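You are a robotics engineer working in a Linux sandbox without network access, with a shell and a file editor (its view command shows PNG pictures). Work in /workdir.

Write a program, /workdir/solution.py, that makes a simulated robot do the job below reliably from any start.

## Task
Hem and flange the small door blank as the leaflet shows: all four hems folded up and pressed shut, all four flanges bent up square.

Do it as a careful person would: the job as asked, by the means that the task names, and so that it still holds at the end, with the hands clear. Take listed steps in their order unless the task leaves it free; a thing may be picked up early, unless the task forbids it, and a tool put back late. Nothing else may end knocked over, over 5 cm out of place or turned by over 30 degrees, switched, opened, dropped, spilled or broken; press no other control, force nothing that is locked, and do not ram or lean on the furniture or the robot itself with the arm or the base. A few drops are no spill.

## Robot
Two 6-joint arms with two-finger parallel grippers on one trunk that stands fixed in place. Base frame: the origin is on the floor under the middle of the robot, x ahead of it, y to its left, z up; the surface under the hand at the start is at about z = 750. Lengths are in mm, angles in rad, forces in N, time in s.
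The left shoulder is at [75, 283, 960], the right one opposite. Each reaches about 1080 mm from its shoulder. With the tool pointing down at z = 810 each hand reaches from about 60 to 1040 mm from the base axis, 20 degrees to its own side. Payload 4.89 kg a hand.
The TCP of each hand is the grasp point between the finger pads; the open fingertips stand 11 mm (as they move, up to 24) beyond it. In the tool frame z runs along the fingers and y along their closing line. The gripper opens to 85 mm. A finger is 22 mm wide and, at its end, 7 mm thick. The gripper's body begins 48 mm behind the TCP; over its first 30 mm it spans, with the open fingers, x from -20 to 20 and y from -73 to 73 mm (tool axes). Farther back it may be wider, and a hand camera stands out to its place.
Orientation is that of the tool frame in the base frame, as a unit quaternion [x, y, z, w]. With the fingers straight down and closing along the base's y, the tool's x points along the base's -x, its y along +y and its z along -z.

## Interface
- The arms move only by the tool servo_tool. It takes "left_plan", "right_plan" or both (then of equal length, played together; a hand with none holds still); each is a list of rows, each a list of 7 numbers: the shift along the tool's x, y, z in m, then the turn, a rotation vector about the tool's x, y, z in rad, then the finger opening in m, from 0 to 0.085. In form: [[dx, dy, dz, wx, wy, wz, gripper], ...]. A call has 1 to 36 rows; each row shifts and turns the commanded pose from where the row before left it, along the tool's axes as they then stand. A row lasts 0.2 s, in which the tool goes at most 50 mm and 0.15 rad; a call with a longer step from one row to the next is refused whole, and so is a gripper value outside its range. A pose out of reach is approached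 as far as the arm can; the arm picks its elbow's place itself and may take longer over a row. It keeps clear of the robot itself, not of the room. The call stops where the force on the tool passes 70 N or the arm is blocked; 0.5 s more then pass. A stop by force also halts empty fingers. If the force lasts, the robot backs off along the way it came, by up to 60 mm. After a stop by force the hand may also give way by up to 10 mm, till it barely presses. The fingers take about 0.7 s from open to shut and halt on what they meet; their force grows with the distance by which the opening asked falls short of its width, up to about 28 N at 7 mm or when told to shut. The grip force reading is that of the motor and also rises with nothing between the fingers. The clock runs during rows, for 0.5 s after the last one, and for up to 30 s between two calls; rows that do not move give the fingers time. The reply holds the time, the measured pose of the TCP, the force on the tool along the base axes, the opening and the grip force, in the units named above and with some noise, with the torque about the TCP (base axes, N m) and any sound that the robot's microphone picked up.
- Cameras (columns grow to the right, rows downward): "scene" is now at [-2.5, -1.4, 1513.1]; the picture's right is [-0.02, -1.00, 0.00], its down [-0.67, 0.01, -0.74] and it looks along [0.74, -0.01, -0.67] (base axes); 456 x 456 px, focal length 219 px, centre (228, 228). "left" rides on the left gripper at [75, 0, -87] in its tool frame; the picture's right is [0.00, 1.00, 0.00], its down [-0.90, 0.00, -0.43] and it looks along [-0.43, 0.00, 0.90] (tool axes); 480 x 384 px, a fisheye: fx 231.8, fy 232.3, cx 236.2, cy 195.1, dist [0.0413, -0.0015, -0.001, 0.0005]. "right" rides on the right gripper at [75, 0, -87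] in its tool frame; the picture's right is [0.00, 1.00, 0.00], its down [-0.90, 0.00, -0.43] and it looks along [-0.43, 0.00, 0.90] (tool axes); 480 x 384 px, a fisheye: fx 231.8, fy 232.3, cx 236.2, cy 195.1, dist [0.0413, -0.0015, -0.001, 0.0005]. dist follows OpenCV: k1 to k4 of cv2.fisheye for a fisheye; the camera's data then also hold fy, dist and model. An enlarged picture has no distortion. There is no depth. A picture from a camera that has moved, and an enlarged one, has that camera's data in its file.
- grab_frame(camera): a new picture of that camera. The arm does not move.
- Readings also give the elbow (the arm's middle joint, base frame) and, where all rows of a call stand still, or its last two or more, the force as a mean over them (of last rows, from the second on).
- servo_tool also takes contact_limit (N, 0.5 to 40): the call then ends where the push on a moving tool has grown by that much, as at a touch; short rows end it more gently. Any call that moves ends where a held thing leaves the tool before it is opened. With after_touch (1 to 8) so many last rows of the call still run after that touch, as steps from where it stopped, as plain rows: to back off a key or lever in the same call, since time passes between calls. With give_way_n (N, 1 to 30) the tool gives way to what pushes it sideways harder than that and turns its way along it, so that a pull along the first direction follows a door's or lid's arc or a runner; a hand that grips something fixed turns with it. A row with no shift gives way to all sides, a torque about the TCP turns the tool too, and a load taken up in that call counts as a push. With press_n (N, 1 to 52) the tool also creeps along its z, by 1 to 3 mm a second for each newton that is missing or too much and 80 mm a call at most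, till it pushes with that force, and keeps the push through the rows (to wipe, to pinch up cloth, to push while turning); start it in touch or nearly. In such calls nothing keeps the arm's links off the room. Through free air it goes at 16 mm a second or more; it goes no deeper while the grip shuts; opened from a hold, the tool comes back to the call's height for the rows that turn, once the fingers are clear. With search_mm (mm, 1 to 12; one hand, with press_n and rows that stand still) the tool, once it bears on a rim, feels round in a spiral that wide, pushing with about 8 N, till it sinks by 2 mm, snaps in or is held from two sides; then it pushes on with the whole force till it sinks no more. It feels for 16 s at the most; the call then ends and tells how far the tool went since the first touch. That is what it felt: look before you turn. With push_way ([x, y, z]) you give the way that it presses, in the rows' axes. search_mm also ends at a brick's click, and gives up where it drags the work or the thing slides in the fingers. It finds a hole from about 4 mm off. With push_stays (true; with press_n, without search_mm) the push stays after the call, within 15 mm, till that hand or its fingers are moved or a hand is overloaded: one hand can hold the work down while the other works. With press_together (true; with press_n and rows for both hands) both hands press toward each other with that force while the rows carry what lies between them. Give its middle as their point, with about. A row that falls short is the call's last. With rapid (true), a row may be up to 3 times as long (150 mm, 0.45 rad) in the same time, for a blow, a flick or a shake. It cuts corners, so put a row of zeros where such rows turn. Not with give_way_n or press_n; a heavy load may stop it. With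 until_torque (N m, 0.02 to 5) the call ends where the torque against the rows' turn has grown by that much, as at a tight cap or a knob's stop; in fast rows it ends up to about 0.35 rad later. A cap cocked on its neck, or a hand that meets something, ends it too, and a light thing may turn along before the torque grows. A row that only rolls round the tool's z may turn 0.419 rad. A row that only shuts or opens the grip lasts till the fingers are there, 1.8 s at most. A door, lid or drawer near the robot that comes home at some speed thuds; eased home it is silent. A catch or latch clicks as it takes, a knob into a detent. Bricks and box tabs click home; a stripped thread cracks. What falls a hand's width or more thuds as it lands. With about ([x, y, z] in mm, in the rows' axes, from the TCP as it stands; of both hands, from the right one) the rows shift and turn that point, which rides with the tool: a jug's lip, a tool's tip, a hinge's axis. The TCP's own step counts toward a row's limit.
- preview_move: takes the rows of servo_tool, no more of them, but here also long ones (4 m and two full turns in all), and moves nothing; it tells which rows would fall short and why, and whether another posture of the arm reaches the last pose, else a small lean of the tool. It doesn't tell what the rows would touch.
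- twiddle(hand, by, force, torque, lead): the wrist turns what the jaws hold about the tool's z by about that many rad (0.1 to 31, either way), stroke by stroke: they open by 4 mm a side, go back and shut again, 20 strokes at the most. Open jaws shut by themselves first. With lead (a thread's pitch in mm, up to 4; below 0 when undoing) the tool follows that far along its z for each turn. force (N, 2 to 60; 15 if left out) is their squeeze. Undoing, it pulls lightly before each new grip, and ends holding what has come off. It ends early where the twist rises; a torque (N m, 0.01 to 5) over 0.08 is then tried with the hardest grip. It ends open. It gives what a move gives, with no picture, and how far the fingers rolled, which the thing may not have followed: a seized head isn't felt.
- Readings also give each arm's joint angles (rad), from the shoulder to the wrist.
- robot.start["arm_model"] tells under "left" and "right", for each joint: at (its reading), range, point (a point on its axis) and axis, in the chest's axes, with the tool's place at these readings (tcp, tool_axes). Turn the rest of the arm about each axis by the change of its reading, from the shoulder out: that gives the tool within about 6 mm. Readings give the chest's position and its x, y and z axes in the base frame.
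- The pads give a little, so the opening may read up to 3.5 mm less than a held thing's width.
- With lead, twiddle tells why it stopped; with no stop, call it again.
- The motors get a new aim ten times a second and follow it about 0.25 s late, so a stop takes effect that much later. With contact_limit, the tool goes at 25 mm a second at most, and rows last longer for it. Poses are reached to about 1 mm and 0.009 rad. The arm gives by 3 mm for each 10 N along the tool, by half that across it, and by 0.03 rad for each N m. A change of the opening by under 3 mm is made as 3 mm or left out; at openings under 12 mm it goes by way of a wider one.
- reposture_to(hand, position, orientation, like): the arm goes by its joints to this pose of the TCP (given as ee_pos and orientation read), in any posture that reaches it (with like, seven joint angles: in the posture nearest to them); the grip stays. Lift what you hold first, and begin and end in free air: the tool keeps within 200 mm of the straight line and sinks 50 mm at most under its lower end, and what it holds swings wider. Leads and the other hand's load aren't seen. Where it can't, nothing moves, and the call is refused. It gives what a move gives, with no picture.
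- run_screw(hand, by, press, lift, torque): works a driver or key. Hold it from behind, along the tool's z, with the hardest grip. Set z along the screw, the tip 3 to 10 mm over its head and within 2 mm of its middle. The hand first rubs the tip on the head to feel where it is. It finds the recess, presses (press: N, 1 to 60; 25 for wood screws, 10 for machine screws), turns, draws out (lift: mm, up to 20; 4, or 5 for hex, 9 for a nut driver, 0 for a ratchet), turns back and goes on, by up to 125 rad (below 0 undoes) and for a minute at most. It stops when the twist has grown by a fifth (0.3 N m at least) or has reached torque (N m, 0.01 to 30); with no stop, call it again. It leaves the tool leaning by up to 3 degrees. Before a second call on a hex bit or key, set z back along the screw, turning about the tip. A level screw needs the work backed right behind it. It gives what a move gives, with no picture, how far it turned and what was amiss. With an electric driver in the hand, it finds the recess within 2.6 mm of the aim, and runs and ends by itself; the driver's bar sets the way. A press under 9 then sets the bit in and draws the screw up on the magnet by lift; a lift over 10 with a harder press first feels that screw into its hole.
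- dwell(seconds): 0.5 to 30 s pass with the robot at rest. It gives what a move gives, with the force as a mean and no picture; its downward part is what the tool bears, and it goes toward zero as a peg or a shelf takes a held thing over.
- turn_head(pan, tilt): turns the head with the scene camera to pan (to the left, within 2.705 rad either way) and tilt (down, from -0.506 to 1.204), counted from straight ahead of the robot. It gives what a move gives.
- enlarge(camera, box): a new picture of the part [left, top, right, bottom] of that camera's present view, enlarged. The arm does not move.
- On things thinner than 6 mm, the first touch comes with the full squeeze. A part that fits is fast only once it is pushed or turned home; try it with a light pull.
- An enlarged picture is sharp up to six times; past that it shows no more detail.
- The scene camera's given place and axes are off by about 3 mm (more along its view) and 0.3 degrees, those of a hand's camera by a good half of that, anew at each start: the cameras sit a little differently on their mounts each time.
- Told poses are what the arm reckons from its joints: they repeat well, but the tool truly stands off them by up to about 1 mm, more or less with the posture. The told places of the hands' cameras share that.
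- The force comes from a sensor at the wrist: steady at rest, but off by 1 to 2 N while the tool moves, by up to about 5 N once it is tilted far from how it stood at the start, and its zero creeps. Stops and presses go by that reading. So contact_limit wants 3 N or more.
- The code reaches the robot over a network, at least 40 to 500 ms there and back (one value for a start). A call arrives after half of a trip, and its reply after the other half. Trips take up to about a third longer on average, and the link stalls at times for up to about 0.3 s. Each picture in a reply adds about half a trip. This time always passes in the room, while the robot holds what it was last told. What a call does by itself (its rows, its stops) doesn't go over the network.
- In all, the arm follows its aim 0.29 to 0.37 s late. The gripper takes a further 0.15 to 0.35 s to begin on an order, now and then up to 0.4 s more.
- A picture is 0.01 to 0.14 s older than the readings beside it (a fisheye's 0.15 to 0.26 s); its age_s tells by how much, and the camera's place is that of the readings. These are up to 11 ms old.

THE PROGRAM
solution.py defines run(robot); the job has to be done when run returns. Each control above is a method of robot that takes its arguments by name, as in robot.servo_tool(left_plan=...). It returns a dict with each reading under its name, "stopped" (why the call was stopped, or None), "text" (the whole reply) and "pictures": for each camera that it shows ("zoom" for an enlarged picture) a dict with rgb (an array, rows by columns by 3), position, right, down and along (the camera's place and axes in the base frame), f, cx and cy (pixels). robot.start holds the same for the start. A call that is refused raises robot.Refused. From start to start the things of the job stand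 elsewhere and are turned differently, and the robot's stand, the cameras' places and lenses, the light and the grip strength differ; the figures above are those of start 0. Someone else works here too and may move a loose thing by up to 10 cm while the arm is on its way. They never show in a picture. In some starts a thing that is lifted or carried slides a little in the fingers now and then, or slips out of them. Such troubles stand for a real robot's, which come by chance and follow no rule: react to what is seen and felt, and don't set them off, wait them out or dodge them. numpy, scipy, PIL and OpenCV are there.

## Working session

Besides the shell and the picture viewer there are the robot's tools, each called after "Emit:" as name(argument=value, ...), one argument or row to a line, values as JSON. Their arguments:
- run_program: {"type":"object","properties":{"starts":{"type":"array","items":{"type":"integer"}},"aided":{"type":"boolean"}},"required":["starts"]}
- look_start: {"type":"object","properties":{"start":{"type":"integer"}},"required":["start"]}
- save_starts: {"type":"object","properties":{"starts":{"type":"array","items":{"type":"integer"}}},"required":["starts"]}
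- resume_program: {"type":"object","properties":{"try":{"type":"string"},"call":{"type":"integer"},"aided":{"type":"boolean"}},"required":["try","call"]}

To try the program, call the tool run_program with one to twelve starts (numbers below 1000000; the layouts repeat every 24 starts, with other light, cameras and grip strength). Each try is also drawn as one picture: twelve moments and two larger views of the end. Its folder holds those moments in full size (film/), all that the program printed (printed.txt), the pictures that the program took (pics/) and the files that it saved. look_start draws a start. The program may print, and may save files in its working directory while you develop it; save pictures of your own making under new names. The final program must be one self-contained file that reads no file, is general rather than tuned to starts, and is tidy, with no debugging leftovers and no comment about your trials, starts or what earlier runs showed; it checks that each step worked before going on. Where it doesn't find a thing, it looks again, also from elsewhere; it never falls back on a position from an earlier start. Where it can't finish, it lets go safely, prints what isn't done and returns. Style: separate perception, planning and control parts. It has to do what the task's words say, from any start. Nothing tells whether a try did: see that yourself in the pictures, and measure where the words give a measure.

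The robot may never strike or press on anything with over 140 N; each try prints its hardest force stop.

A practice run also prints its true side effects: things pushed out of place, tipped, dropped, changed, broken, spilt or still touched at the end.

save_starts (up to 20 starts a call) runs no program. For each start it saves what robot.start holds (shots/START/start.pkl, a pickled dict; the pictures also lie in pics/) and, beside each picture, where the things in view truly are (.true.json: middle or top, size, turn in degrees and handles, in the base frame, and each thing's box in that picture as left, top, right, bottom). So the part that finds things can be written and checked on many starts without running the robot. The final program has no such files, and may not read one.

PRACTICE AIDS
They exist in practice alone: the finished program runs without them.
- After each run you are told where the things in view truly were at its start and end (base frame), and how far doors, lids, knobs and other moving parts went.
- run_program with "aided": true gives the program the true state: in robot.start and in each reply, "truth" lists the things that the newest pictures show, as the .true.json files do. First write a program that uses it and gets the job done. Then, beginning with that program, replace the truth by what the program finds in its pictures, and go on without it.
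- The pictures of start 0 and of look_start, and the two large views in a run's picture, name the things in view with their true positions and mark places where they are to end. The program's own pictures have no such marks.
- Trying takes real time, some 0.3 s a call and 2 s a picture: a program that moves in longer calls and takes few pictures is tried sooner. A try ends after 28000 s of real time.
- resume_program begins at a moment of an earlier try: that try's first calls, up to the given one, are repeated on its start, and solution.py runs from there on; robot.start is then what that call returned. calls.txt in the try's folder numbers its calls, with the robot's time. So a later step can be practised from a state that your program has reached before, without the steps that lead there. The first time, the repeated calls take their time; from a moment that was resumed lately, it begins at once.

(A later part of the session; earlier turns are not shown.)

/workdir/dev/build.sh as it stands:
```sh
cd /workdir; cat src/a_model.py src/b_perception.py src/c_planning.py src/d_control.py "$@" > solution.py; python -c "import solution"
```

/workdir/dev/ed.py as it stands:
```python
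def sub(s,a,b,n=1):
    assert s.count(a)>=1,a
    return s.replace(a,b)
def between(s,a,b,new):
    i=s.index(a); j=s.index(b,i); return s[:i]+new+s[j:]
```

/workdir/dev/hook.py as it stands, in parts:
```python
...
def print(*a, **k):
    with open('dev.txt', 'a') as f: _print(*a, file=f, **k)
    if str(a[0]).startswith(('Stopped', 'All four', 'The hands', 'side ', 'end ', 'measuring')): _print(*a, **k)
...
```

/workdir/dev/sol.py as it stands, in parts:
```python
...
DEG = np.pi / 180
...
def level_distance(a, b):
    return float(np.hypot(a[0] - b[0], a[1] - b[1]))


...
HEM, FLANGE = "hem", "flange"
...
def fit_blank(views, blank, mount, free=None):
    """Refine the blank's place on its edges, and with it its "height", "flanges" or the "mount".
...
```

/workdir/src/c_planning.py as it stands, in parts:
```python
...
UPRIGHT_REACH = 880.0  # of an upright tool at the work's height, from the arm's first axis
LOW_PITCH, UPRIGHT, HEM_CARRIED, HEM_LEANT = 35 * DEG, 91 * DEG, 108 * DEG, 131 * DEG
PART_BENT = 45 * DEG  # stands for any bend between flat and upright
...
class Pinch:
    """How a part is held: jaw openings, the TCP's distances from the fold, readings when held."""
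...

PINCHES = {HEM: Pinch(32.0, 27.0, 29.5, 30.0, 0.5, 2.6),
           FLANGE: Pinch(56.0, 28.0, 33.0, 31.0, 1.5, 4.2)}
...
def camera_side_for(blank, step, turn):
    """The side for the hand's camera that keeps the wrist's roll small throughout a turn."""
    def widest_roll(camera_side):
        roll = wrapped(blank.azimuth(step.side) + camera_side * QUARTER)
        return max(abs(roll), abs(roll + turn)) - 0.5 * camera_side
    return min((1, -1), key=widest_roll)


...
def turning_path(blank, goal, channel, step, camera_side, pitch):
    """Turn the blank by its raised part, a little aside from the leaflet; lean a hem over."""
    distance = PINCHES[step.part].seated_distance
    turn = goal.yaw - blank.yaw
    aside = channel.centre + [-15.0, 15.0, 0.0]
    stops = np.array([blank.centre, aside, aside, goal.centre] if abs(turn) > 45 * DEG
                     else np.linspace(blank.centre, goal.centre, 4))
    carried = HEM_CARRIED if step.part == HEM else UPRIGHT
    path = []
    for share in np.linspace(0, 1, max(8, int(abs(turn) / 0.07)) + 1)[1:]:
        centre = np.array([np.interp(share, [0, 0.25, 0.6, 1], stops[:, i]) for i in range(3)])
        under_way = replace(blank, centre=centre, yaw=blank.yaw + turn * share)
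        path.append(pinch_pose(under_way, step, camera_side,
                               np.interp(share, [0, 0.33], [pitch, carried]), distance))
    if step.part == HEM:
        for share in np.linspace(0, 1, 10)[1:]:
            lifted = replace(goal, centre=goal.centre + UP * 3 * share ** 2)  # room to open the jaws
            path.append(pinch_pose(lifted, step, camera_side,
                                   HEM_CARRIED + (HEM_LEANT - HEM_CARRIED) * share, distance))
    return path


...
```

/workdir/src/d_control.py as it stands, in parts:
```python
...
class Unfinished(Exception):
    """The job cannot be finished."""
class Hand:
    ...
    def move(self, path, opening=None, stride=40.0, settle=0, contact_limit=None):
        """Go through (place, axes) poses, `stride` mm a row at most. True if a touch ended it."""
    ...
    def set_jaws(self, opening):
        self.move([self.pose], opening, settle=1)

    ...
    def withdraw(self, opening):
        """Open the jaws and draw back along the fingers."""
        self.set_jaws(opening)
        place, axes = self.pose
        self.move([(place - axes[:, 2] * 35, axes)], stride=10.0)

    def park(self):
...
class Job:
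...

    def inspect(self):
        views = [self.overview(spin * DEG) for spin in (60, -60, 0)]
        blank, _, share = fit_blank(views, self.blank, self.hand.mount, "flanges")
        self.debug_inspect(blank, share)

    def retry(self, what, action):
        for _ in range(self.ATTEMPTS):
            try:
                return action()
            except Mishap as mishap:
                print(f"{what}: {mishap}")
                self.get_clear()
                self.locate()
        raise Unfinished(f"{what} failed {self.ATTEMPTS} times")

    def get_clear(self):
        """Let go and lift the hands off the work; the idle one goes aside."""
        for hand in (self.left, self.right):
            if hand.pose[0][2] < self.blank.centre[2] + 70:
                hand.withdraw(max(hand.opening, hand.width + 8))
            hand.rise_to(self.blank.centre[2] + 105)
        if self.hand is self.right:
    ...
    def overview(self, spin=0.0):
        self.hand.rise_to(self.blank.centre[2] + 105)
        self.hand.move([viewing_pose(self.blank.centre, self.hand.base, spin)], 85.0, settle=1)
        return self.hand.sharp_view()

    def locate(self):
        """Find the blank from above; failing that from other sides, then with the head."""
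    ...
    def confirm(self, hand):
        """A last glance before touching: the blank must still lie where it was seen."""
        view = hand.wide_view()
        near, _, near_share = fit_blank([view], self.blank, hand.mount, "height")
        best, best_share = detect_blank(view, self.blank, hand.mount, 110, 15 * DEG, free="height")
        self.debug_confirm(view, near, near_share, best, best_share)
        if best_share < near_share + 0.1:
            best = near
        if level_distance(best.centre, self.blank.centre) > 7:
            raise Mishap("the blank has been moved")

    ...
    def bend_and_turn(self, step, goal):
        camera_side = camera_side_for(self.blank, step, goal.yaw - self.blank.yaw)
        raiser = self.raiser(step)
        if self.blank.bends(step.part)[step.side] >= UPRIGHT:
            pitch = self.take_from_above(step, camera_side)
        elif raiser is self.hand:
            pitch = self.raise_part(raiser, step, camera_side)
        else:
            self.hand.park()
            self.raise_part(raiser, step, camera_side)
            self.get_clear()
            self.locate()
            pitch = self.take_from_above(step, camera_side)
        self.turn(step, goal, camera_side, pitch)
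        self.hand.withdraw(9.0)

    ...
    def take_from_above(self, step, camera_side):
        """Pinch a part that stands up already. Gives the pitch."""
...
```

```bash
cd /workdir && ls runs | tail -12; ls dev; ls shots | head -30; sed -e 's/ ch \[.*//' runs/017_start6/dev.txt | cut -c1-260
```

```text
012_start6
012_start7
012_start8
012_start9
013_start3
014_start3
015_start4
015_start6
015_start8
016_start6
017_start4
017_start6
build.sh
e1.py
e2.py
e3.py
e4.py
e5.py
e6.py
e7.py
ed.py
hook.py
kin.py
last.sh
lib.py
mock.py
mont.py
sol.py
t1.py
t2.py
t3.py
vis.py
x1.py
0
1
10
11
2
3
4
5
6
7
8
9
 #4 t4 LOC [635.6 -21.1 826. ] -2.4 sh0.90   
 #6 t12 LOC [643.9 -26.  824.9] -2.6 sh0.95 err [-2.1 -0.9] -0.1  
   #8 CONF [-0.2  0. ] 0.74 [ 0.9 -0.1] 0.71
CAL left [644.6 -25.2 825.4] err [-1.4 -0.1] -0.1 [1.  0.6 0.3] [-0.1  0.4  0.1]
== side hem 1 1 left
   #19 CONF [-0.1 -0.4] 0.70 [ 0.6 -0.4] 0.67
   w1.3 [-1.  2.  1.]   w1.3 [0. 1. 5.]   w1.3 [-0.  0. -0.]   w1.3 [-0.  1.  1.] #31 t72 LOC [618.2 -24.7 825.4] -93.0 sh0.84 err [-0.3 -0.9] -0.1 h1=123.5
   #33 CONF [ 0.1 -0. ] 0.82 [-0.3  0.7] 0.86
   gap 0.8 F [-4.0, 3.6, 18.1]
 #39 t88 LOC [623.4 -24.1 825.4] -92.9 sh0.94 err [-1.4  0.4] -0.1 
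== side hem 2 3 left
   #41 CONF [ 1.1 -0.7] 0.79 [ 3.3 -2.2] 0.75
   w1.3 [0. 1. 2.]   w1.3 [-0. -1.  3.]   w1.3 [-0.  0.  0.]   w1.3 [-0.  0. -1.] #54 t133 LOC [621.5 -22.6 825.4] -272.4 sh0.91 err [-0.2  0.4] 0.0 h3=127.7
   #56 CONF [-0.3 -0.2] 0.81 [-0.9 -1. ] 0.72
   gap 1.0 F [-4.4, 2.1, 18.8]
 #62 t150 LOC [626.5 -23.8 825.4] -272.5 sh0.96 err [-0.3 -0.8] -0.1 
== end hem 1 0 left
   #64 CONF [-0.4  0.4] 0.69 [-1.7  0.2] 0.71
   w1.3 [-1.  3.  1.]   w1.3 [-0.  1.  3.]   w1.3 [ 0.  1. -0.]   w1.3 [-0.  1. -0.] #76 t187 LOC [609.1 -22.7 825.4] -362.6 sh0.77 err [-0.4  0.3] 0.1 h0=128.1
   #78 CONF [ 0.3 -0.8] 0.79 [ 0.3 -0.8] 0.79
   gap 0.8 F [-4.6, 3.4, 18.8]
 #84 t204 LOC [613.5 -23.5 825.4] -362.7 sh0.92 err [-1.4  0.5] -0.0 
== end hem 2 2 left
   #86 CONF [-0.4 -1. ] 0.71 [-0.4 -1.1] 0.72
 #91 t217 LOC [643.5 -26.  825.4] -362.7 sh0.92 err [-1.4  0.5] -0.0 
   #93 CONF [ 1.5 -1.5] 0.77 [ 1.4 -1.4] 0.79
   w1.6 [0. 2. 2.]   w1.3 [0. 1. 4.]   w1.3 [-0.  1. -0.]   w1.3 [0. 1. 0.] #106 t261 LOC [594.9 -22.3 825.4] -542.7 sh0.91 err [-0.5 -0.1] -0.1 h2=125.2
end hem 2: the blank slid in the fingers
 #108 t264 LOC [595.1 -22.3 825.4] -542.7 sh0.92 err [-0.3 -0.1] -0.1 h2=125.2
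== end hem 2 2 left
   #110 CONF [0.6 0. ] 0.76 [0.8 0. ] 0.78
   w2.6 [1. 1. 2.]   w1.3 [-1.  2.  2.] #118 t288 LOC [608.9 -24.3 825.4] -542.6 sh0.87 err [-0.1  0.2] -0.2 h2=127.1
   #120 CONF [ 0.3 -0.6] 0.81 [ 0.2 -0.9] 0.79
   gap 0.8 F [-4.8, 3.4, 19.5]
 #126 t304 LOC [613.7 -24.7 825.4] -542.5 sh0.92 err [-0.3  0.3] 0.1 
== side flange 2 3 left
   #128 CONF [-0.2 -1.1] 0.70 [-0.1 -1.1] 0.68
 #133 t318 LOC [644.1 -22.6 825.4] -542.7 sh0.89 err [-0.7  0.3] -0.1 
   #135 CONF [ 0.1 -0.9] 0.68 [ 0.1 -0.9] 0.68
   w4.8 [-0.  3.  1.]   w2.9 [-0.  1.  3.]   w2.9 [0. 1. 0.]   w2.9 [-0.  1.  0.] #147 t354 LOC [627.2 -25.  825.4] -632.6 sh0.90 err [-0.7  0. ] -0.1 f3=90.5
== side flange 1 1 left
   #149 CONF [ 0.4 -0.2] 0.75 [ 0.4 -0.2] 0.75
   w5.1 [0. 2. 2.]   w2.9 [-1.  0.  3.]   w2.9 [-1.  2.  0.]   w2.9 [-1.  1.  0.] #161 t390 LOC [642.  -25.9 825.4] -542.7 sh0.83 err [-0.5  0.1] 0.1 f1=90.3 f3=90.5
== end flange 1 0 left
   #163 CONF [ 0.9 -1.2] 0.80 [ 1.  -1.2] 0.78
   w8.0 [-0.  2.  0.]   w2.9 [-1.  0.  4.]   w2.9 [-1.  1.  0.]   w2.9 [0. 1. 0.] #176 t433 LOC [641.8 -25.1 825.4] -722.5 sh0.96 err [-0.2 -0.1] 0.2 f0=90.3 f1=90.3 f3=90.5
== end flange 2 2 left
   #178 CONF [0.4 0.6] 0.85 [0.1 0.6] 0.87
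   w4.8 [0. 2. 2.]   w2.9 [-1.  2.  3.]   w2.6 [-1.  1.  0.]   w2.9 [-0.  1.  0.] #190 t468 LOC [640.3 -26.7 825.4] -722.7 sh0.92 err [-1.2  0. ] -0.0 f0=90.3 f1=90.3 f2=90.1 f3=90.5
INSPECT [91.  90.5 91.8 91.9] 0.87 err [-0.8 -0.1] -0.0 f0=90.3 f1=90.3 f2=90.1 f3=90.5
All four hems are shut and all four flanges are square.
```

View /workdir/start0/pics/000_scene.png

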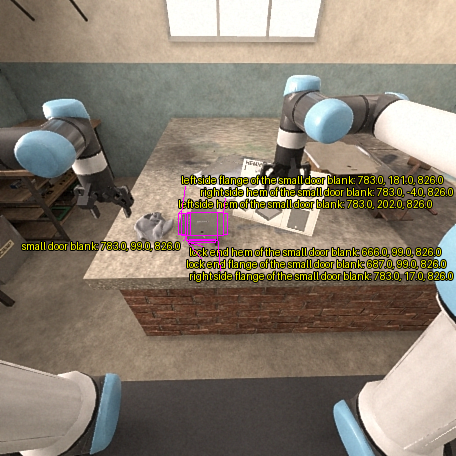

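```bash
cd /workdir && ls; ls runs/001* runs/001*/pics runs/002*/pics 2>/dev/null | head -50
```

```text
dev
pics
runs
shots
solution.py
src
start0
runs/002_start0/pics:
000_left.json
000_left.png
000_right.json
000_right.png
000_scene.json
000_scene.png
001_zoom.json
001_zoom.png
002_zoom.json
002_zoom.png
003_zoom.json
003_zoom.png
004_zoom.json
004_zoom.png
005_zoom.json
005_zoom.png
006_zoom.json
006_zoom.png
```

```bash
cd /workdir && ls pics runs; python -c "
from PIL import Image
import glob
for f in sorted(glob.glob('runs/002_start0/pics/*zoom.png')): print(f, Image.open(f).size)
"; cat dev/mont.py
```

```text
pics:
leaf.png
m.png
scenes.png

runs:
002_start0
003_start0
004_start3
005_start3
006_start3
007_start3
008_start3
009_start3
010_start3
011_start3
012_start0
012_start1
012_start10
012_start11
012_start2
012_start4
012_start5
012_start6
012_start7
012_start8
012_start9
013_start3
014_start3
015_start4
015_start6
015_start8
016_start6
017_start4
017_start6
runs/002_start0/pics/001_zoom.png (456, 456)
runs/002_start0/pics/002_zoom.png (456, 456)
runs/002_start0/pics/003_zoom.png (456, 456)
runs/002_start0/pics/004_zoom.png (480, 480)
runs/002_start0/pics/005_zoom.png (480, 480)
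runs/002_start0/pics/006_zoom.png (480, 480)
import sys,glob
from PIL import Image
out=sys.argv[1]; cols=int(sys.argv[2]); sc=float(sys.argv[3]); fs=sys.argv[4:]
ims=[Image.open(f).convert('RGB') for f in fs]
w=int(max(i.width for i in ims)*sc); h=int(max(i.height for i in ims)*sc)
W=Image.new('RGB',(w*cols,h*((len(ims)+cols-1)//cols)))
for k,m in enumerate(ims): W.paste(m.resize((int(m.width*sc),int(m.height*sc)),Image.LANCZOS),((k%cols)*w,(k//cols)*h))
W.save(out)
```

View /workdir/pics/leaf.png

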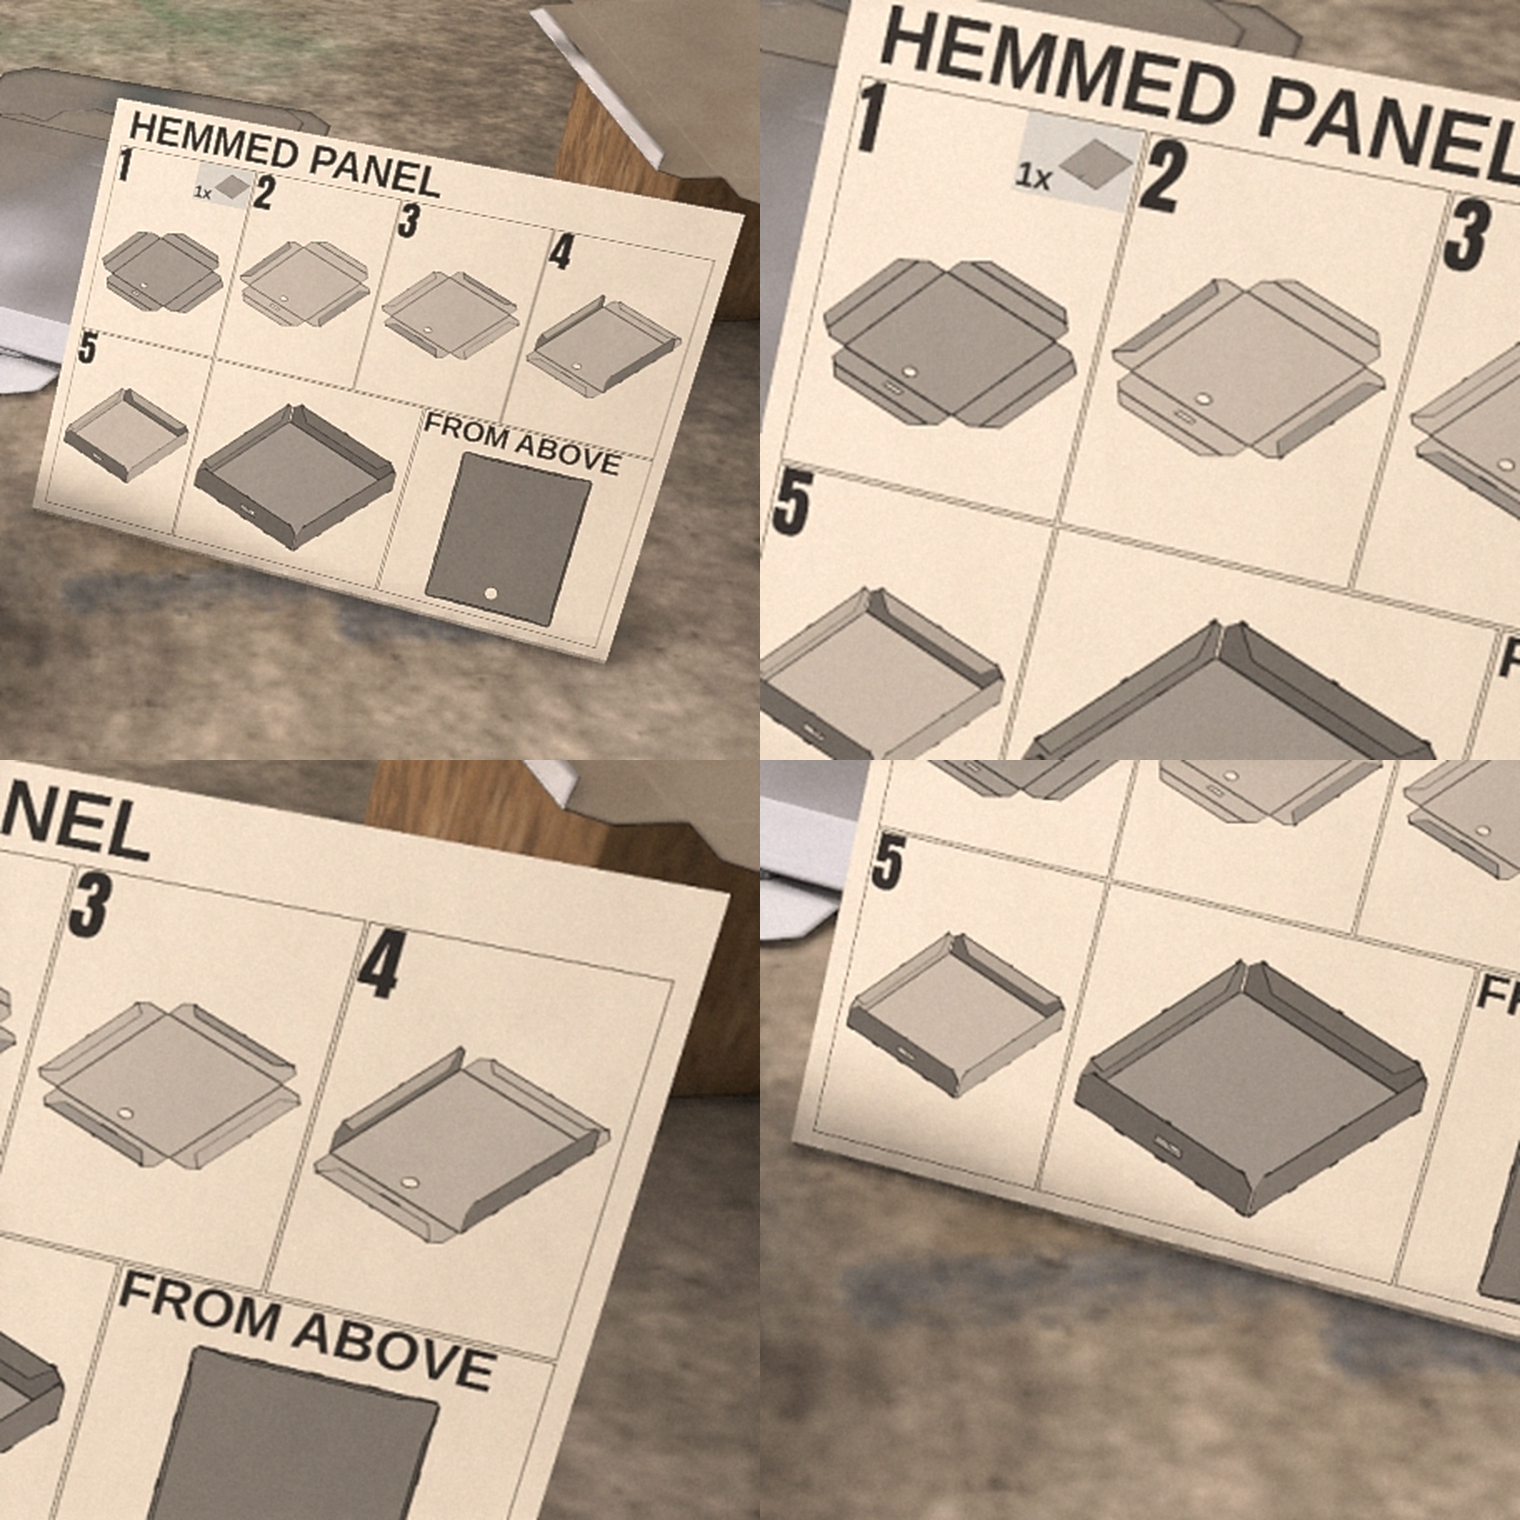

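```bash
cd /workdir && cat > dev/e8.py <<'EOF'
import sys; sys.path.insert(0,'dev')
from ed import *
p='src/c_planning.py'; s=open(p).read()
s=sub(s,"108 * DEG, 131 * DEG","108 * DEG, 127 * DEG")
s=sub(s,"Pinch(32.0, 27.0, 29.5, 30.0, 0.5, 2.6)","Pinch(32.0, 27.0, 29.5, 31.5, 0.5, 2.6)")
s=sub(s,"UP * 3 * share ** 2","UP * share ** 2")
open(p,'w').write(s)

p='src/d_control.py'; s=open(p).read()
s=sub(s,'''        """Open the jaws and draw back along the fingers."""
        self.set_jaws(opening)
        place, axes = self.pose
        self.move([(place - axes[:, 2] * 35, axes)], stride=10.0)
''','''        """Open the jaws and draw back; leaning fingers go a little flatter, to clear what is on them."""
        self.set_jaws(opening)
        place, axes = self.pose
        self.move([(place - axes[:, 2] * [1.4, 1.4, 1.0] * 35, axes)], stride=10.0)
''')
s=sub(s,"self.hand.withdraw(9.0)","self.hand.withdraw(8.0)")
s=sub(s,'''        if level_distance(best.centre, self.blank.centre) > 7:
''','''        if level_distance(best.centre, self.blank.centre) > (8 if hand is self.hand else 12):
''')
s=between(s,"    def inspect(self):","    def retry(",'''    def inspect(self):
        """Measure the flanges from three sides, and true up any that is not square."""
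        for attempts_left in (2, 1, 0):
            views = [self.overview(spin * DEG) for spin in (60, -60, 0)]
            seen, _, share = fit_blank(views, self.blank, self.hand.mount, "flanges")
            self.debug_inspect(seen, share)
            askew = [step for step in self.steps
                     if step.part == FLANGE and abs(seen.flange[step.side] - UPRIGHT) > 3.5 * DEG]
            if not askew:
                return
            for step in askew * bool(attempts_left):
                self.retry(step, lambda: self.true_up(step))
        self.done = [step for step in self.done if step not in askew]
        raise Unfinished("not every flange is square")

    def true_up(self, step):
        self.take_from_above(step, camera_side_for(self.blank, step, 0.0))
        self.hand.withdraw(8.0)
        self.locate()

''')
open(p,'w').write(s)
EOF
python dev/e8.py && sh dev/build.sh dev/hook.py && cat src/*.py > dev/sol.py && timeout 500 python dev/mock.py 2>&1 | tail -15
```

```text
(812, 0, 0) left elbow 0.39..1.91 j6 0.61..2.05 j7 -1.27..2.03 wz 902 {}
(812, -20, -5) right elbow 0.25..1.91 j6 0.61..2.12 j7 -1.21..2.11 wz 905 {'side flange 2': (0.0, 0.25)}
(800, -175, -10) right elbow 0.48..2.12 j6 0.61..2.04 j7 -1.28..2.01 wz 902 {}
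(800, 175, 10) left elbow 0.79..2.12 j6 0.62..2.04 j7 -1.28..2.01 wz 902 {}
(620, 135, 10) left elbow 1.49..2.39 j6 0.62..2.27 j7 -1.19..2.24 wz 909 {}
(620, -135, -10) left elbow 0.76..2.01 j6 0.61..2.17 j7 -1.17..2.16 wz 906 {}
(715, -110, -8) left elbow 0.51..1.92 j6 0.61..2.08 j7 -1.24..2.07 wz 903 {}
(770, -40, 5) right elbow 0.59..2.11 j6 0.61..1.92 j7 -1.36..1.89 wz 900 {}
(728, -141, -6) right elbow 0.83..2.26 j6 0.61..2.06 j7 -1.29..2.01 wz 903 {}
```

Emit:
run_program(
  starts=[0,5,7,10],
  aided=true,
)

```text
start 0: the program ran to its end; ended at 430 s after 185 calls; force stops 0; side effects: none; picture: runs/018_start0/film.png
truly, at the start (base frame, mm): lock end hem of the small door blank middle [666.0, 99.0, 826.0], turned to -0.0 degrees (shut 0.0, open 90.0); lock end flange of the small door blank middle [687.0, 99.0, 826.0], turned to -0.0 degrees (shut 0.0, open 90.0); left side hem of the small door blank middle [783.0, 202.0, 826.0], turned to -0.0 degrees (shut 0.0, open 90.0); right side hem of the small door blank middle [783.0, -4.0, 826.0], turned to -0.0 degrees (shut 0.0, open 90.0); left side flange of the small door blank middle [783.0, 181.0, 826.0], turned to -0.0 degrees (shut 0.0, open 90.0); right side flange of the small door blank middle [783.0, 17.0, 826.0], turned to -0.0 degrees (shut 0.0, open 90.0); small door blank middle [783.0, 99.0, 826.0], turned -90.0 degrees
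truly, at the end (base frame, mm): 
truly, parts that move: lock end hem of the small door blank turns from 0 (shut) to 90 (open) degrees: -0 at the start, -0 to 174 on the way, 174 at the end; lock end flange of the small door blank turns from 0 (shut) to 90 (open) degrees: -0 at the start, -0.2 to 89.9 on the way, 89.9 at the end; left side hem of the small door blank turns from 0 (shut) to 90 (open) degrees: -0 at the start, -0 to 174 on the way, 174 at the end; right side hem of the small door blank turns from 0 (shut) to 90 (open) degrees: -0 at the start, -0 to 174 on the way, 174 at the end; left side flange of the small door blank turns from 0 (shut) to 90 (open) degrees: -0 at the start, -0.1 to 90.3 on the way, 90.3 at the end; right side flange of the small door blank turns from 0 (shut) to 90 (open) degrees: -0 at the start, -0.2 to 90 on the way, 90 at the end; hinge end flange of the small door blank turns from 0 (shut) to 90 (open) degrees: -0 at the start, -0.1 to 90 on the way, 90 at the end; hinge end hem of the small door blank turns from 0 (shut) to 90 (open) degrees: -0 at the start, -0 to 174 on the way, 174 at the end
All four hems are shut and all four flanges are square.

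start 5: the program ran to its end; ended at 399 s after 185 calls; force stops 0; side effects: none; picture: runs/018_start5/film.png
truly, at the start (base frame, mm): right side hem of the small door blank middle [723.0, -169.0, 826.0], turned to -0.0 degrees (shut 0.0, open 90.0); right side flange of the small door blank middle [724.0, -148.0, 826.0], turned to -0.0 degrees (shut 0.0, open 90.0); lock end hem of the small door blank middle [612.0, -59.0, 826.0], turned to -0.0 degrees (shut 0.0, open 90.0); lock end flange of the small door blank middle [634.0, -60.0, 826.0], turned to -0.0 degrees (shut 0.0, open 90.0); leaflet middle [757.0, -405.0, 883.0], turned -126.0 degrees; small door blank middle [729.0, -66.0, 826.0], turned -94.0 degrees; channel offcut middle [729.0, -66.0, 787.0], turned -94.0 degrees; left side hem of the small door blank middle [736.0, 37.0, 826.0], turned to -0.0 degrees (shut 0.0, open 90.0); left side flange of the small door blank middle [734.0, 15.0, 826.0], turned to -0.0 degrees (shut 0.0, open 90.0); hinge end flange of the small door blank middle [825.0, -72.0, 826.0], turned to -0.0 degrees (shut 0.0, open 90.0); hinge end hem of the small door blank middle [846.0, -74.0, 826.0], turned to -0.0 degrees (shut 0.0, open 90.0)
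truly, at the end (base frame, mm): 
truly, parts that move: right side hem of the small door blank turns from 0 (shut) to 90 (open) degrees: -0 at the start, -0 to 174 on the way, 174 at the end; right side flange of the small door blank turns from 0 (shut) to 90 (open) degrees: -0 at the start, -0.2 to 90.6 on the way, 90.5 at the end; lock end hem of the small door blank turns from 0 (shut) to 90 (open) degrees: -0 at the start, -0 to 174 on the way, 174 at the end; lock end flange of the small door blank turns from 0 (shut) to 90 (open) degrees: -0 at the start, -0.3 to 90.8 on the way, 90.8 at the end; left side hem of the small door blank turns from 0 (shut) to 90 (open) degrees: -0 at the start, -0 to 174 on the way, 174 at the end; left side flange of the small door blank turns from 0 (shut) to 90 (open) degrees: -0 at the start, -0.1 to 90.7 on the way, 90.6 at the end; hinge end flange of the small door blank turns from 0 (shut) to 90 (open) degrees: -0 at the start, -0.1 to 90.8 on the way, 90.5 at the end; hinge end hem of the small door blank turns from 0 (shut) to 90 (open) degrees: -0 at the start, -0 to 174 on the way, 174 at the end
All four hems are shut and all four flanges are square.

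start 7: the program ran to its end; ended at 555 s after 222 calls; force stops 0; side effects: none; picture: runs/018_start7/film.png
truly, at the start (base frame, mm): leaflet middle [749.0, -458.0, 883.0], turned -123.0 degrees; right side hem of the small door blank middle [703.0, -240.0, 826.0], turned to -0.0 degrees (shut 0.0, open 90.0); right side flange of the small door blank middle [705.0, -219.0, 826.0], turned to -0.0 degrees (shut 0.0, open 90.0); left side hem of the small door blank middle [727.0, -35.0, 826.0], turned to -0.0 degrees (shut 0.0, open 90.0); lock end hem of the small door blank middle [598.0, -124.0, 826.0], turned to -0.0 degrees (shut 0.0, open 90.0); left side flange of the small door blank middle [724.0, -56.0, 826.0], turned to -0.0 degrees (shut 0.0, open 90.0); lock end flange of the small door blank middle [620.0, -126.0, 826.0], turned to -0.0 degrees (shut 0.0, open 90.0); small door blank middle [715.0, -137.0, 826.0], turned -97.0 degrees; channel offcut middle [715.0, -137.0, 787.0], turned -97.0 degrees; hinge end flange of the small door blank middle [810.0, -148.0, 826.0], turned to -0.0 degrees (shut 0.0, open 90.0); hinge end hem of the small door blank middle [831.0, -151.0, 826.0], turned to -0.0 degrees (shut 0.0, open 90.0); cotton rag middle [812.0, 115.0, 765.0], its own corners [[821.0, 175.0, 751.0], [909.0, 108.0, 755.0], [830.0, 52.0, 761.0], [703.0, 179.0, 751.0]], 36% lying open
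truly, at the end (base frame, mm): 
truly, parts that move: right side hem of the small door blank turns from 0 (shut) to 90 (open) degrees: -0 at the start, -0 to 174 on the way, 174 at the end; right side flange of the small door blank turns from 0 (shut) to 90 (open) degrees: -0 at the start, -0.2 to 90.7 on the way, 90.7 at the end; left side hem of the small door blank turns from 0 (shut) to 90 (open) degrees: -0 at the start, -0 to 174 on the way, 174 at the end; lock end hem of the small door blank turns from 0 (shut) to 90 (open) degrees: -0 at the start, -0 to 174 on the way, 174 at the end; left side flange of the small door blank turns from 0 (shut) to 90 (open) degrees: -0 at the start, -0.2 to 90.7 on the way, 90.6 at the end; lock end flange of the small door blank turns from 0 (shut) to 90 (open) degrees: -0 at the start, -0.4 to 90.8 on the way, 90.8 at the end; hinge end flange of the small door blank turns from 0 (shut) to 90 (open) degrees: -0 at the start, -0.1 to 90.8 on the way, 90.5 at the end; hinge end hem of the small door blank turns from 0 (shut) to 90 (open) degrees: -0 at the start, -0 to 174 on the way, 174 at the end
All four hems are shut and all four flanges are square.

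start 10: the program ran to its end; ended at 523 s after 253 calls; force stops 0; side effects: none; picture: runs/018_start10/film.png
truly, at the start (base frame, mm): left side hem of the small door blank middle [643.0, 101.0, 826.0], turned to -0.0 degrees (shut 0.0, open 90.0); left side flange of the small door blank middle [646.0, 79.0, 826.0], turned to -0.0 degrees (shut 0.0, open 90.0); lock end hem of the small door blank middle [539.0, -16.0, 826.0], turned to -0.0 degrees (shut 0.0, open 90.0); lock end flange of the small door blank middle [560.0, -13.0, 826.0], turned to -0.0 degrees (shut 0.0, open 90.0); small door blank middle [655.0, -2.0, 826.0], turned -83.0 degrees; right side hem of the small door blank middle [667.0, -105.0, 826.0], turned to -0.0 degrees (shut 0.0, open 90.0); cotton rag middle [691.0, 266.0, 765.0], its own corners [[686.0, 326.0, 751.0], [788.0, 282.0, 755.0], [724.0, 208.0, 761.0], [571.0, 303.0, 751.0]], 36% lying open; right side flange of the small door blank middle [665.0, -83.0, 826.0], turned to -0.0 degrees (shut 0.0, open 90.0); channel offcut middle [655.0, -2.0, 787.0], turned -83.0 degrees; hinge end flange of the small door blank middle [750.0, 9.0, 826.0], turned to -0.0 degrees (shut 0.0, open 90.0); hinge end hem of the small door blank middle [772.0, 12.0, 826.0], turned to -0.0 degrees (shut 0.0, open 90.0); leaflet middle [818.0, -348.0, 883.0], turned -109.0 degrees
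truly, at the end (base frame, mm): 
truly, parts that move: left side hem of the small door blank turns from 0 (shut) to 90 (open) degrees: -0 at the start, -0 to 174 on the way, 174 at the end; left side flange of the small door blank turns from 0 (shut) to 90 (open) degrees: -0 at the start, -0 to 89.9 on the way, 89.9 at the end; lock end hem of the small door blank turns from 0 (shut) to 90 (open) degrees: -0 at the start, -0 to 174 on the way, 174 at the end; lock end flange of the small door blank turns from 0 (shut) to 90 (open) degrees: -0 at the start, -0.1 to 87.5 on the way, 87.5 at the end; right side hem of the small door blank turns from 0 (shut) to 90 (open) degrees: -0 at the start, -0 to 174 on the way, 174 at the end; right side flange of the small door blank turns from 0 (shut) to 90 (open) degrees: -0 at the start, -0 to 89.3 on the way, 89.3 at the end; hinge end flange of the small door blank turns from 0 (shut) to 90 (open) degrees: -0 at the start, -0 to 89.7 on the way, 89.7 at the end; hinge end hem of the small door blank turns from 0 (shut) to 90 (open) degrees: -0 at the start, -0 to 174 on the way, 174 at the end
side flange 2: the flange is not held: the jaws read 6.1 mm
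side flange 1: the flange is not held: the jaws read 7.2 mm
end flange 1: the flange is not held: the jaws read 7.6 mm
end flange 2: the flange is not held: the jaws read 7.2 mm
All four hems are shut and all four flanges are square.
```

```bash
cd /workdir && sed -e 's/ ch \[.*//' runs/018_start10/dev.txt | grep -v CONF | cut -c1-230; for s in 0 5 7; do echo "--- $s"; sed -e 's/ *w[0-9.]* \[[^]]*\]//g; s/ ch \[.*//' runs/018_start$s/dev.txt | grep -E "h[0-3]=|INSPECT|CAL|NOTE|gap|^ #4 "| cut -c1-150; done
```

```text
 #4 t4 LOC [654.8   0.8 826. ] 6.6 sh0.82   
 #6 t10 LOC [653.4  -3.8 827.5] 6.9 sh0.93 err [-2.  -1.8] 0.0  
CAL left [655.6  -2.4 825.6] err [ 0.2 -0.4] 0.0 [1.2 0.9 3. ] [-1.   0.6  0.2]
== side hem 1 1 left
   w1.5 [ 0. -2.  3.]   w1.1 [ 0. -0.  1.]   w1.1 [-0. -0.  0.]   w1.5 [0. 2. 0.] #31 t62 LOC [632.   -5.  825.6] -83.0 sh0.94 err [-0.6 -0. ] 0.3 h1=122.4
   gap 1.2 F [-4.7, 2.5, 21.7]
 #39 t76 LOC [638.2  -5.  825.6] -82.5 sh0.98 err [-0.4 -0. ] 0.2 
== side hem 2 3 left
   w1.1 [0. 2. 3.]   w1.1 [-0.  1.  1.]   w1.1 [-0.  0. -0.]   w1.5 [ 1.  2. -0.] #54 t116 LOC [633.6  -7.2 825.6] -263.0 sh0.93 err [ 0.2 -0.3] 0.3 h3=122.1
   gap 1.1 F [-4.2, 0.4, 19.9]
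 #62 t130 LOC [639.9  -6.5 825.6] -263.2 sh0.98 err [0.4 0.3] 0.2 
== end hem 1 0 left
   w1.1 [ 1. -2.  2.]   w1.1 [-0.  1.  0.]   w1.1 [ 0.  1. -0.]   w1.5 [1. 2. 0.] #76 t162 LOC [617.5  -5.5 825.6] -353.3 sh0.92 err [0.2 0. ] 0.1 h0=122.0
   gap 1.1 F [-4.2, 2.4, 21.3]
 #84 t176 LOC [624.6  -5.  825.6] -353.3 sh0.92 err [ 0.5 -0.2] 0.0 
== end hem 2 2 left
 #91 t187 LOC [654.6  -1.6 825.6] -353.2 sh0.94 err [-0.4 -0. ] 0.1 
   w1.5 [1. 3. 3.]   w1.5 [-0. -0.  3.]   w1.1 [ 0.  0. -0.]   w1.5 [ 0.  1. -0.] #106 t227 LOC [619.6  -6.1 825.6] -533.0 sh0.94 err [0.4 0. ] 0.1 h2=122.2
   gap 1.1 F [-4.3, 0.6, 21.6]
 #114 t240 LOC [626.   -5.3 825.6] -532.9 sh0.98 err [0.3 0.2] 0.2 
== side flange 2 3 left
 #121 t251 LOC [654.6   0.7 825.6] -533.1 sh0.91 err [-0.2  0.2] 0.1 
   w7.6 [ 1. -0.  1.]   w6.1 [-0.  0.  2.]side flange 2: the flange is not held: the jaws read 6.1 mm
 #131 t271 LOC [655.9  -3.9 825.6] -532.9 sh0.92 err [ 0.4 -0.2] 0.1 f3=77.3
== side flange 2 3 left
 #138 t280 LOC [655.2   0.1 825.6] -532.6 sh0.98 err [-0.1  0.1] 0.2 f3=77.3
   w2.3 [ 1. -0.  0.]   w2.7 [0. 0. 1.]   w3.4 [-0.  0.  1.]   w2.7 [-0.  1.  6.] #152 t312 LOC [639.1  -4.7 825.6] -622.9 sh0.96 err [ 0.7 -0.3] 0.0 f3=89.3
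== side flange 1 1 left
   w8.0 [0. 2. 1.]   w7.2 [1. 0. 1.]side flange 1: the flange is not held: the jaws read 7.2 mm
 #162 t335 LOC [645.9  -2.8 825.6] -622.6 sh0.86 err [0.4 0.2] -0.1 f1=72.2 f3=89.3
== side flange 1 1 left
 #169 t344 LOC [639.3  -4.7 825.6] -622.5 sh0.96 err [-0.1 -0.1] 0.2 f1=72.2 f3=89.3
   w2.7 [ 1.  2. -0.]   w3.0 [ 0. -0.  1.]   w3.4 [1. 0. 1.]   w2.7 [-0.  0.  3.] #183 t375 LOC [652.7  -1.9 825.6] -533.4 sh0.88 err [0.2 0.6] 0.1 f1=89.9 f3=89.3
== end flange 1 0 left
   w8.0 [1. 2. 1.]   w7.6 [-0.  0.  1.]end flange 1: the flange is not held: the jaws read 7.6 mm
 #193 t398 LOC [659.2   0.1 825.6] -532.9 sh1.00 err [-0.2 -0.2] -0.0 f0=70.8 f1=89.9 f3=89.3
== end flange 1 0 left
 #200 t408 LOC [653.4  -2.  825.6] -532.9 sh1.00 err [-0.7 -0.3] -0.0 f0=70.8 f1=89.9 f3=89.3
   w2.7 [1. 3. 0.]   w3.0 [ 1. -0.  1.]   w3.4 [ 1. -0.  2.]   w2.3 [0. 2. 6.] #215 t447 LOC [652.3  -4.3 825.6] -713.2 sh0.99 err [0.  0.1] 0.2 f0=89.7 f1=89.9 f3=89.3
== end flange 2 2 left
   w8.0 [0. 3. 1.]   w7.2 [-0. -0.  1.]end flange 2: the flange is not held: the jaws read 7.2 mm
 #225 t469 LOC [658.8  -3.9 825.6] -712.8 sh0.97 err [ 0.3 -0.4] -0.1 f0=89.7 f1=89.9 f2=71.5 f3=89.3
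== end flange 2 2 left
 #232 t479 LOC [653.7  -3.  825.6] -712.8 sh0.97 err [0.2 0. ] 0.1 f0=89.7 f1=89.9 f2=71.5 f3=89.3
   w2.7 [0. 2. 0.]   w2.7 [-0.  0.  1.]   w3.4 [0. 0. 1.]   w3.0 [1. 0. 1.] #246 t508 LOC [654.   -3.  825.6] -713.1 sh0.87 err [ 0.2 -0.2] 0.0 f0=89.7 f1=89.9 f2=87.5 f3=89.3
INSPECT [90.9 90.3 87.8 90.4] 0.94 err [-0.1 -0.4] 0.0 f0=89.7 f1=89.9 f2=87.5 f3=89.3
All four hems are shut and all four flanges are square.
--- 0
 #4 t4 LOC [791.9 104.5 826. ] 0.4 sh0.71   
CAL left [783.9  98.5 825.5] err [ 0.9 -0.5] -0.1 [ 0.2  0.  -2.4] [ 0.3  0.  -0. ]
 #31 t67 LOC [762.1  98.9 825.5] -89.9 sh0.90 err [ 1.1 -0.1] 0.1 h1=123.2
   gap 1.1 F [-4.9, 2.1, 18.5]
 #54 t125 LOC [762.6  98.9 825.5] -270.3 sh0.90 err [1.3 0.2] 0.0 h3=123.6
   gap 1.1 F [-4.4, 2.2, 17.2]
 #76 t175 LOC [746.4  99.6 825.5] -360.2 sh0.87 err [0.1 0.3] 0.1 h0=123.7
   gap 0.8 F [-4.5, 1.9, 18.1]
 #106 t245 LOC [748.2  98.8 825.5] -540.1 sh0.85 err [1.2 0.1] 0.0 h2=124.2
   gap 1.2 F [-3.5, 1.3, 18.3]
INSPECT [92.3 91.7 90.4 91. ] 0.90 err [0.8 0. ] 0.1 f0=90.0 f1=90.3 f2=89.9 f3=90.0
--- 5
 #4 t4 LOC [728.3 -60.1 826. ] -3.3 sh0.80   
CAL left [729.4 -66.2 826.1] err [ 0.4 -0.1] 0.1 [ 1.3 -1.2  1.2] [1.  0.8 0.3]
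 #31 t63 LOC [704.8 -63.3 826.1] -93.4 sh0.89 err [-0.2 -0.3] 0.1 h1=124.7
   gap 1.0 F [-3.2, 0.9, 18.8]
 #54 t116 LOC [706.1 -63.5 826.1] -273.4 sh0.84 err [0.1 0.5] 0.1 h3=124.3
   gap 1.1 F [-4.7, 3.2, 19.8]
 #76 t163 LOC [691.9 -60.6 826.1] -363.6 sh0.89 err [-0.6 -0.1] 0.3 h0=124.8
   gap 0.9 F [-4.8, 2.2, 17.3]
 #106 t229 LOC [691.7 -62.3 826.1] -543.2 sh0.87 err [0.8 0.2] 0.1 h2=124.8
   gap 1.0 F [-3.9, 0.1, 16.6]
INSPECT [91.8 91.6 91.5 91.5] 0.85 err [-0.3 -0. ] 0.2 f0=90.5 f1=90.6 f2=90.8 f3=90.5
--- 7
 #4 t5 LOC [ 712.5 -138.7  826. ] -6.6 sh0.78   
CAL right [ 715.5 -137.6  825.9] err [ 0.6 -0.1] 0.2 [-0.8  1.8  0.2] [-0.4 -0.2  0. ]
 #33 t78 LOC [ 716.4 -137.4  825.9] -6.0 sh0.95 err [ 0.5 -0.7] 0.2 h1=90.5
 #43 t104 LOC [ 692.2 -134.1  825.9] -96.5 sh0.98 err [ 0.2 -0.3] 0.2 h1=124.6
   gap 1.1 F [-4.8, -1.5, 22.0]
 #66 t165 LOC [ 693.3 -136.9  825.9] 83.5 sh0.93 err [ 0.8 -0.7] 0.1 h3=124.7
   gap 1.1 F [-3.9, 2.4, 19.0]
 #90 t222 LOC [ 699.6 -137.7  825.9] 83.9 sh0.84 err [ 0.3 -0.2] 0.3 h0=90.1
 #100 t248 LOC [ 680.3 -134.6  825.9] -6.3 sh0.91 err [ 0.4 -0.6] 0.1 h0=124.7
   gap 1.0 F [-3.7, 1.5, 19.3]
 #130 t324 LOC [ 678.2 -134.3  825.9] 173.5 sh0.88 err [ 0.8 -0.8] 0.0 h2=124.8
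   gap 1.0 F [-5.7, -0.8, 19.4]
INSPECT [91.8 92.  91.  91.4] 0.91 err [ 0.3 -0.1] 0.2 f0=90.5 f1=90.6 f2=90.8 f3=90.7
```

```bash
cd /workdir && ls runs/018_start10; sed -n 120,134p runs/018_start10/calls.txt | cut -c1-250; sed -e 's/ ch \[.*//' runs/018_start{0,5,7}/dev.txt | grep -A2 "== .* flange" | grep -v "CONF\|==\|--" | cut -c1-110;  grep -h "^   w.*f[0-3]=" runs/018_start{0,5,7}/dev.txt | cut -c1-100
```

```text
calls.txt
dev.txt
film
film.png
log.pkl
pics
printed.txt
solution.py
120 251.2 s servo_tool
121 251.4 s enlarge
122 254.1 s servo_tool
123 254.2 s grab_frame
124 257.6 s servo_tool
125 259.5 s servo_tool
126 264.8 s servo_tool
127 266.4 s servo_tool
128 267.9 s servo_tool
129 269.0 s servo_tool
130 270.6 s servo_tool
131 270.7 s enlarge
132 273.0 s servo_tool
133 273.2 s grab_frame
134 275.1 s servo_tool
 #121 t273 LOC [783.  101.2 825.5] -540.3 sh0.89 err [ 1.3 -0.6] 0.0 
   w4.0 [1. 1. 3.]   w2.9 [1. 0. 2.]   w2.9 [0. 0. 1.]   w2.4 [0. 1. 0.] #149 t340 LOC [782.2  99.4 825.5] -54
   w3.5 [1. 2. 4.]   w2.9 [-0.  1.  1.]   w2.4 [0. 0. 0.]   w2.4 [-0.  0.  0.] #164 t381 LOC [781.7  96.4 825.
   w4.0 [0. 3. 3.]   w2.9 [-0.  0.  0.]   w2.9 [0. 0. 0.]   w2.9 [0. 0. 1.] #178 t414 LOC [780.8 100.5 825.5] 
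 #121 t253 LOC [729.  -62.4 826.1] -543.0 sh0.85 err [0.  0.1] 0.2 
   w2.7 [ 2. -1.  5.]   w2.7 [-2.  2.  9.]   w2.4 [-0. -0.  0.]   w2.4 [-1.  0. -1.] #149 t317 LOC [727.  -67.
   w2.7 [ 2. -1.  6.]   w2.7 [-2.  2.  8.]   w2.4 [-1.  1. -0.]   w2.4 [-1.  1. -2.] #164 t354 LOC [718.3 -54.
   w2.7 [2. 0. 5.]   w2.7 [-0.  0.  3.]   w2.7 [-1.  0.  0.]   w2.7 [-1.  0.  0.] #178 t384 LOC [726.1 -66.  8
 #145 t355 LOC [ 714.5 -132.9  825.9] 173.7 sh0.88 err [ 0.3 -0.5] 0.2 
   w2.9 [ 2. -1.  6.]   w2.9 [-2.  1.  8.]   w2.4 [-1.  0.  0.]   w2.4 [-1.  0. -2.] #185 t456 LOC [ 710.9 -13
   w2.9 [2. 0. 6.]   w2.9 [-2. -1.  8.]   w2.4 [-1.  0. -0.]   w2.4 [-1.  1. -1.] #200 t500 LOC [ 713.1 -138. 
   w2.9 [-1. -1.  8.]   w2.9 [-1. -1.  7.]   w2.4 [-1.  1. -1.]   w2.4 [-0.  0. -3.] #214 t536 LOC [ 712.  -13
   w4.0 [ 3. -1.  5.]   w2.9 [0. 0. 2.]   w2.9 [0. 1. 2.]   w2.4 [ 1.  0. -0.] #135 t306 LOC [768.  
   w4.0 [1. 1. 3.]   w2.9 [1. 0. 2.]   w2.9 [0. 0. 1.]   w2.4 [0. 1. 0.] #149 t340 LOC [782.2  99.4 
   w3.5 [1. 2. 4.]   w2.9 [-0.  1.  1.]   w2.4 [0. 0. 0.]   w2.4 [-0.  0.  0.] #164 t381 LOC [781.7 
   w4.0 [0. 3. 3.]   w2.9 [-0.  0.  0.]   w2.9 [0. 0. 0.]   w2.9 [0. 0. 1.] #178 t414 LOC [780.8 100
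   w2.7 [-2. -2.  6.]   w2.7 [1. 0. 8.]   w2.4 [-0.  0.  0.]   w2.4 [ 0.  0. -1.] #135 t285 LOC [713
   w2.7 [ 2. -1.  5.]   w2.7 [-2.  2.  9.]   w2.4 [-0. -0.  0.]   w2.4 [-1.  0. -1.] #149 t317 LOC [
   w2.7 [ 2. -1.  6.]   w2.7 [-2.  2.  8.]   w2.4 [-1.  1. -0.]   w2.4 [-1.  1. -2.] #164 t354 LOC [
   w2.7 [2. 0. 5.]   w2.7 [-0.  0.  3.]   w2.7 [-1.  0.  0.]   w2.7 [-1.  0.  0.] #178 t384 LOC [726
   w2.9 [ 1. -6.  7.]   w2.9 [ 2. -0.  5.]   w2.4 [ 1. -2.  0.] #161 t397 LOC [ 715.7 -132.4  825.9]
   w2.9 [ 0.  1. -1.]   w2.9 [-1.  1.  3.] #171 t420 LOC [ 699.5 -134.8  825.9] 83.7 sh0.85 err [ 1.
   w2.9 [ 2. -1.  6.]   w2.9 [-2.  1.  8.]   w2.4 [-1.  0.  0.]   w2.4 [-1.  0. -2.] #185 t456 LOC [
   w2.9 [2. 0. 6.]   w2.9 [-2. -1.  8.]   w2.4 [-1.  0. -0.]   w2.4 [-1.  1. -1.] #200 t500 LOC [ 71
   w2.9 [-1. -1.  8.]   w2.9 [-1. -1.  7.]   w2.4 [-1.  1. -1.]   w2.4 [-0.  0. -3.] #214 t536 LOC [
```

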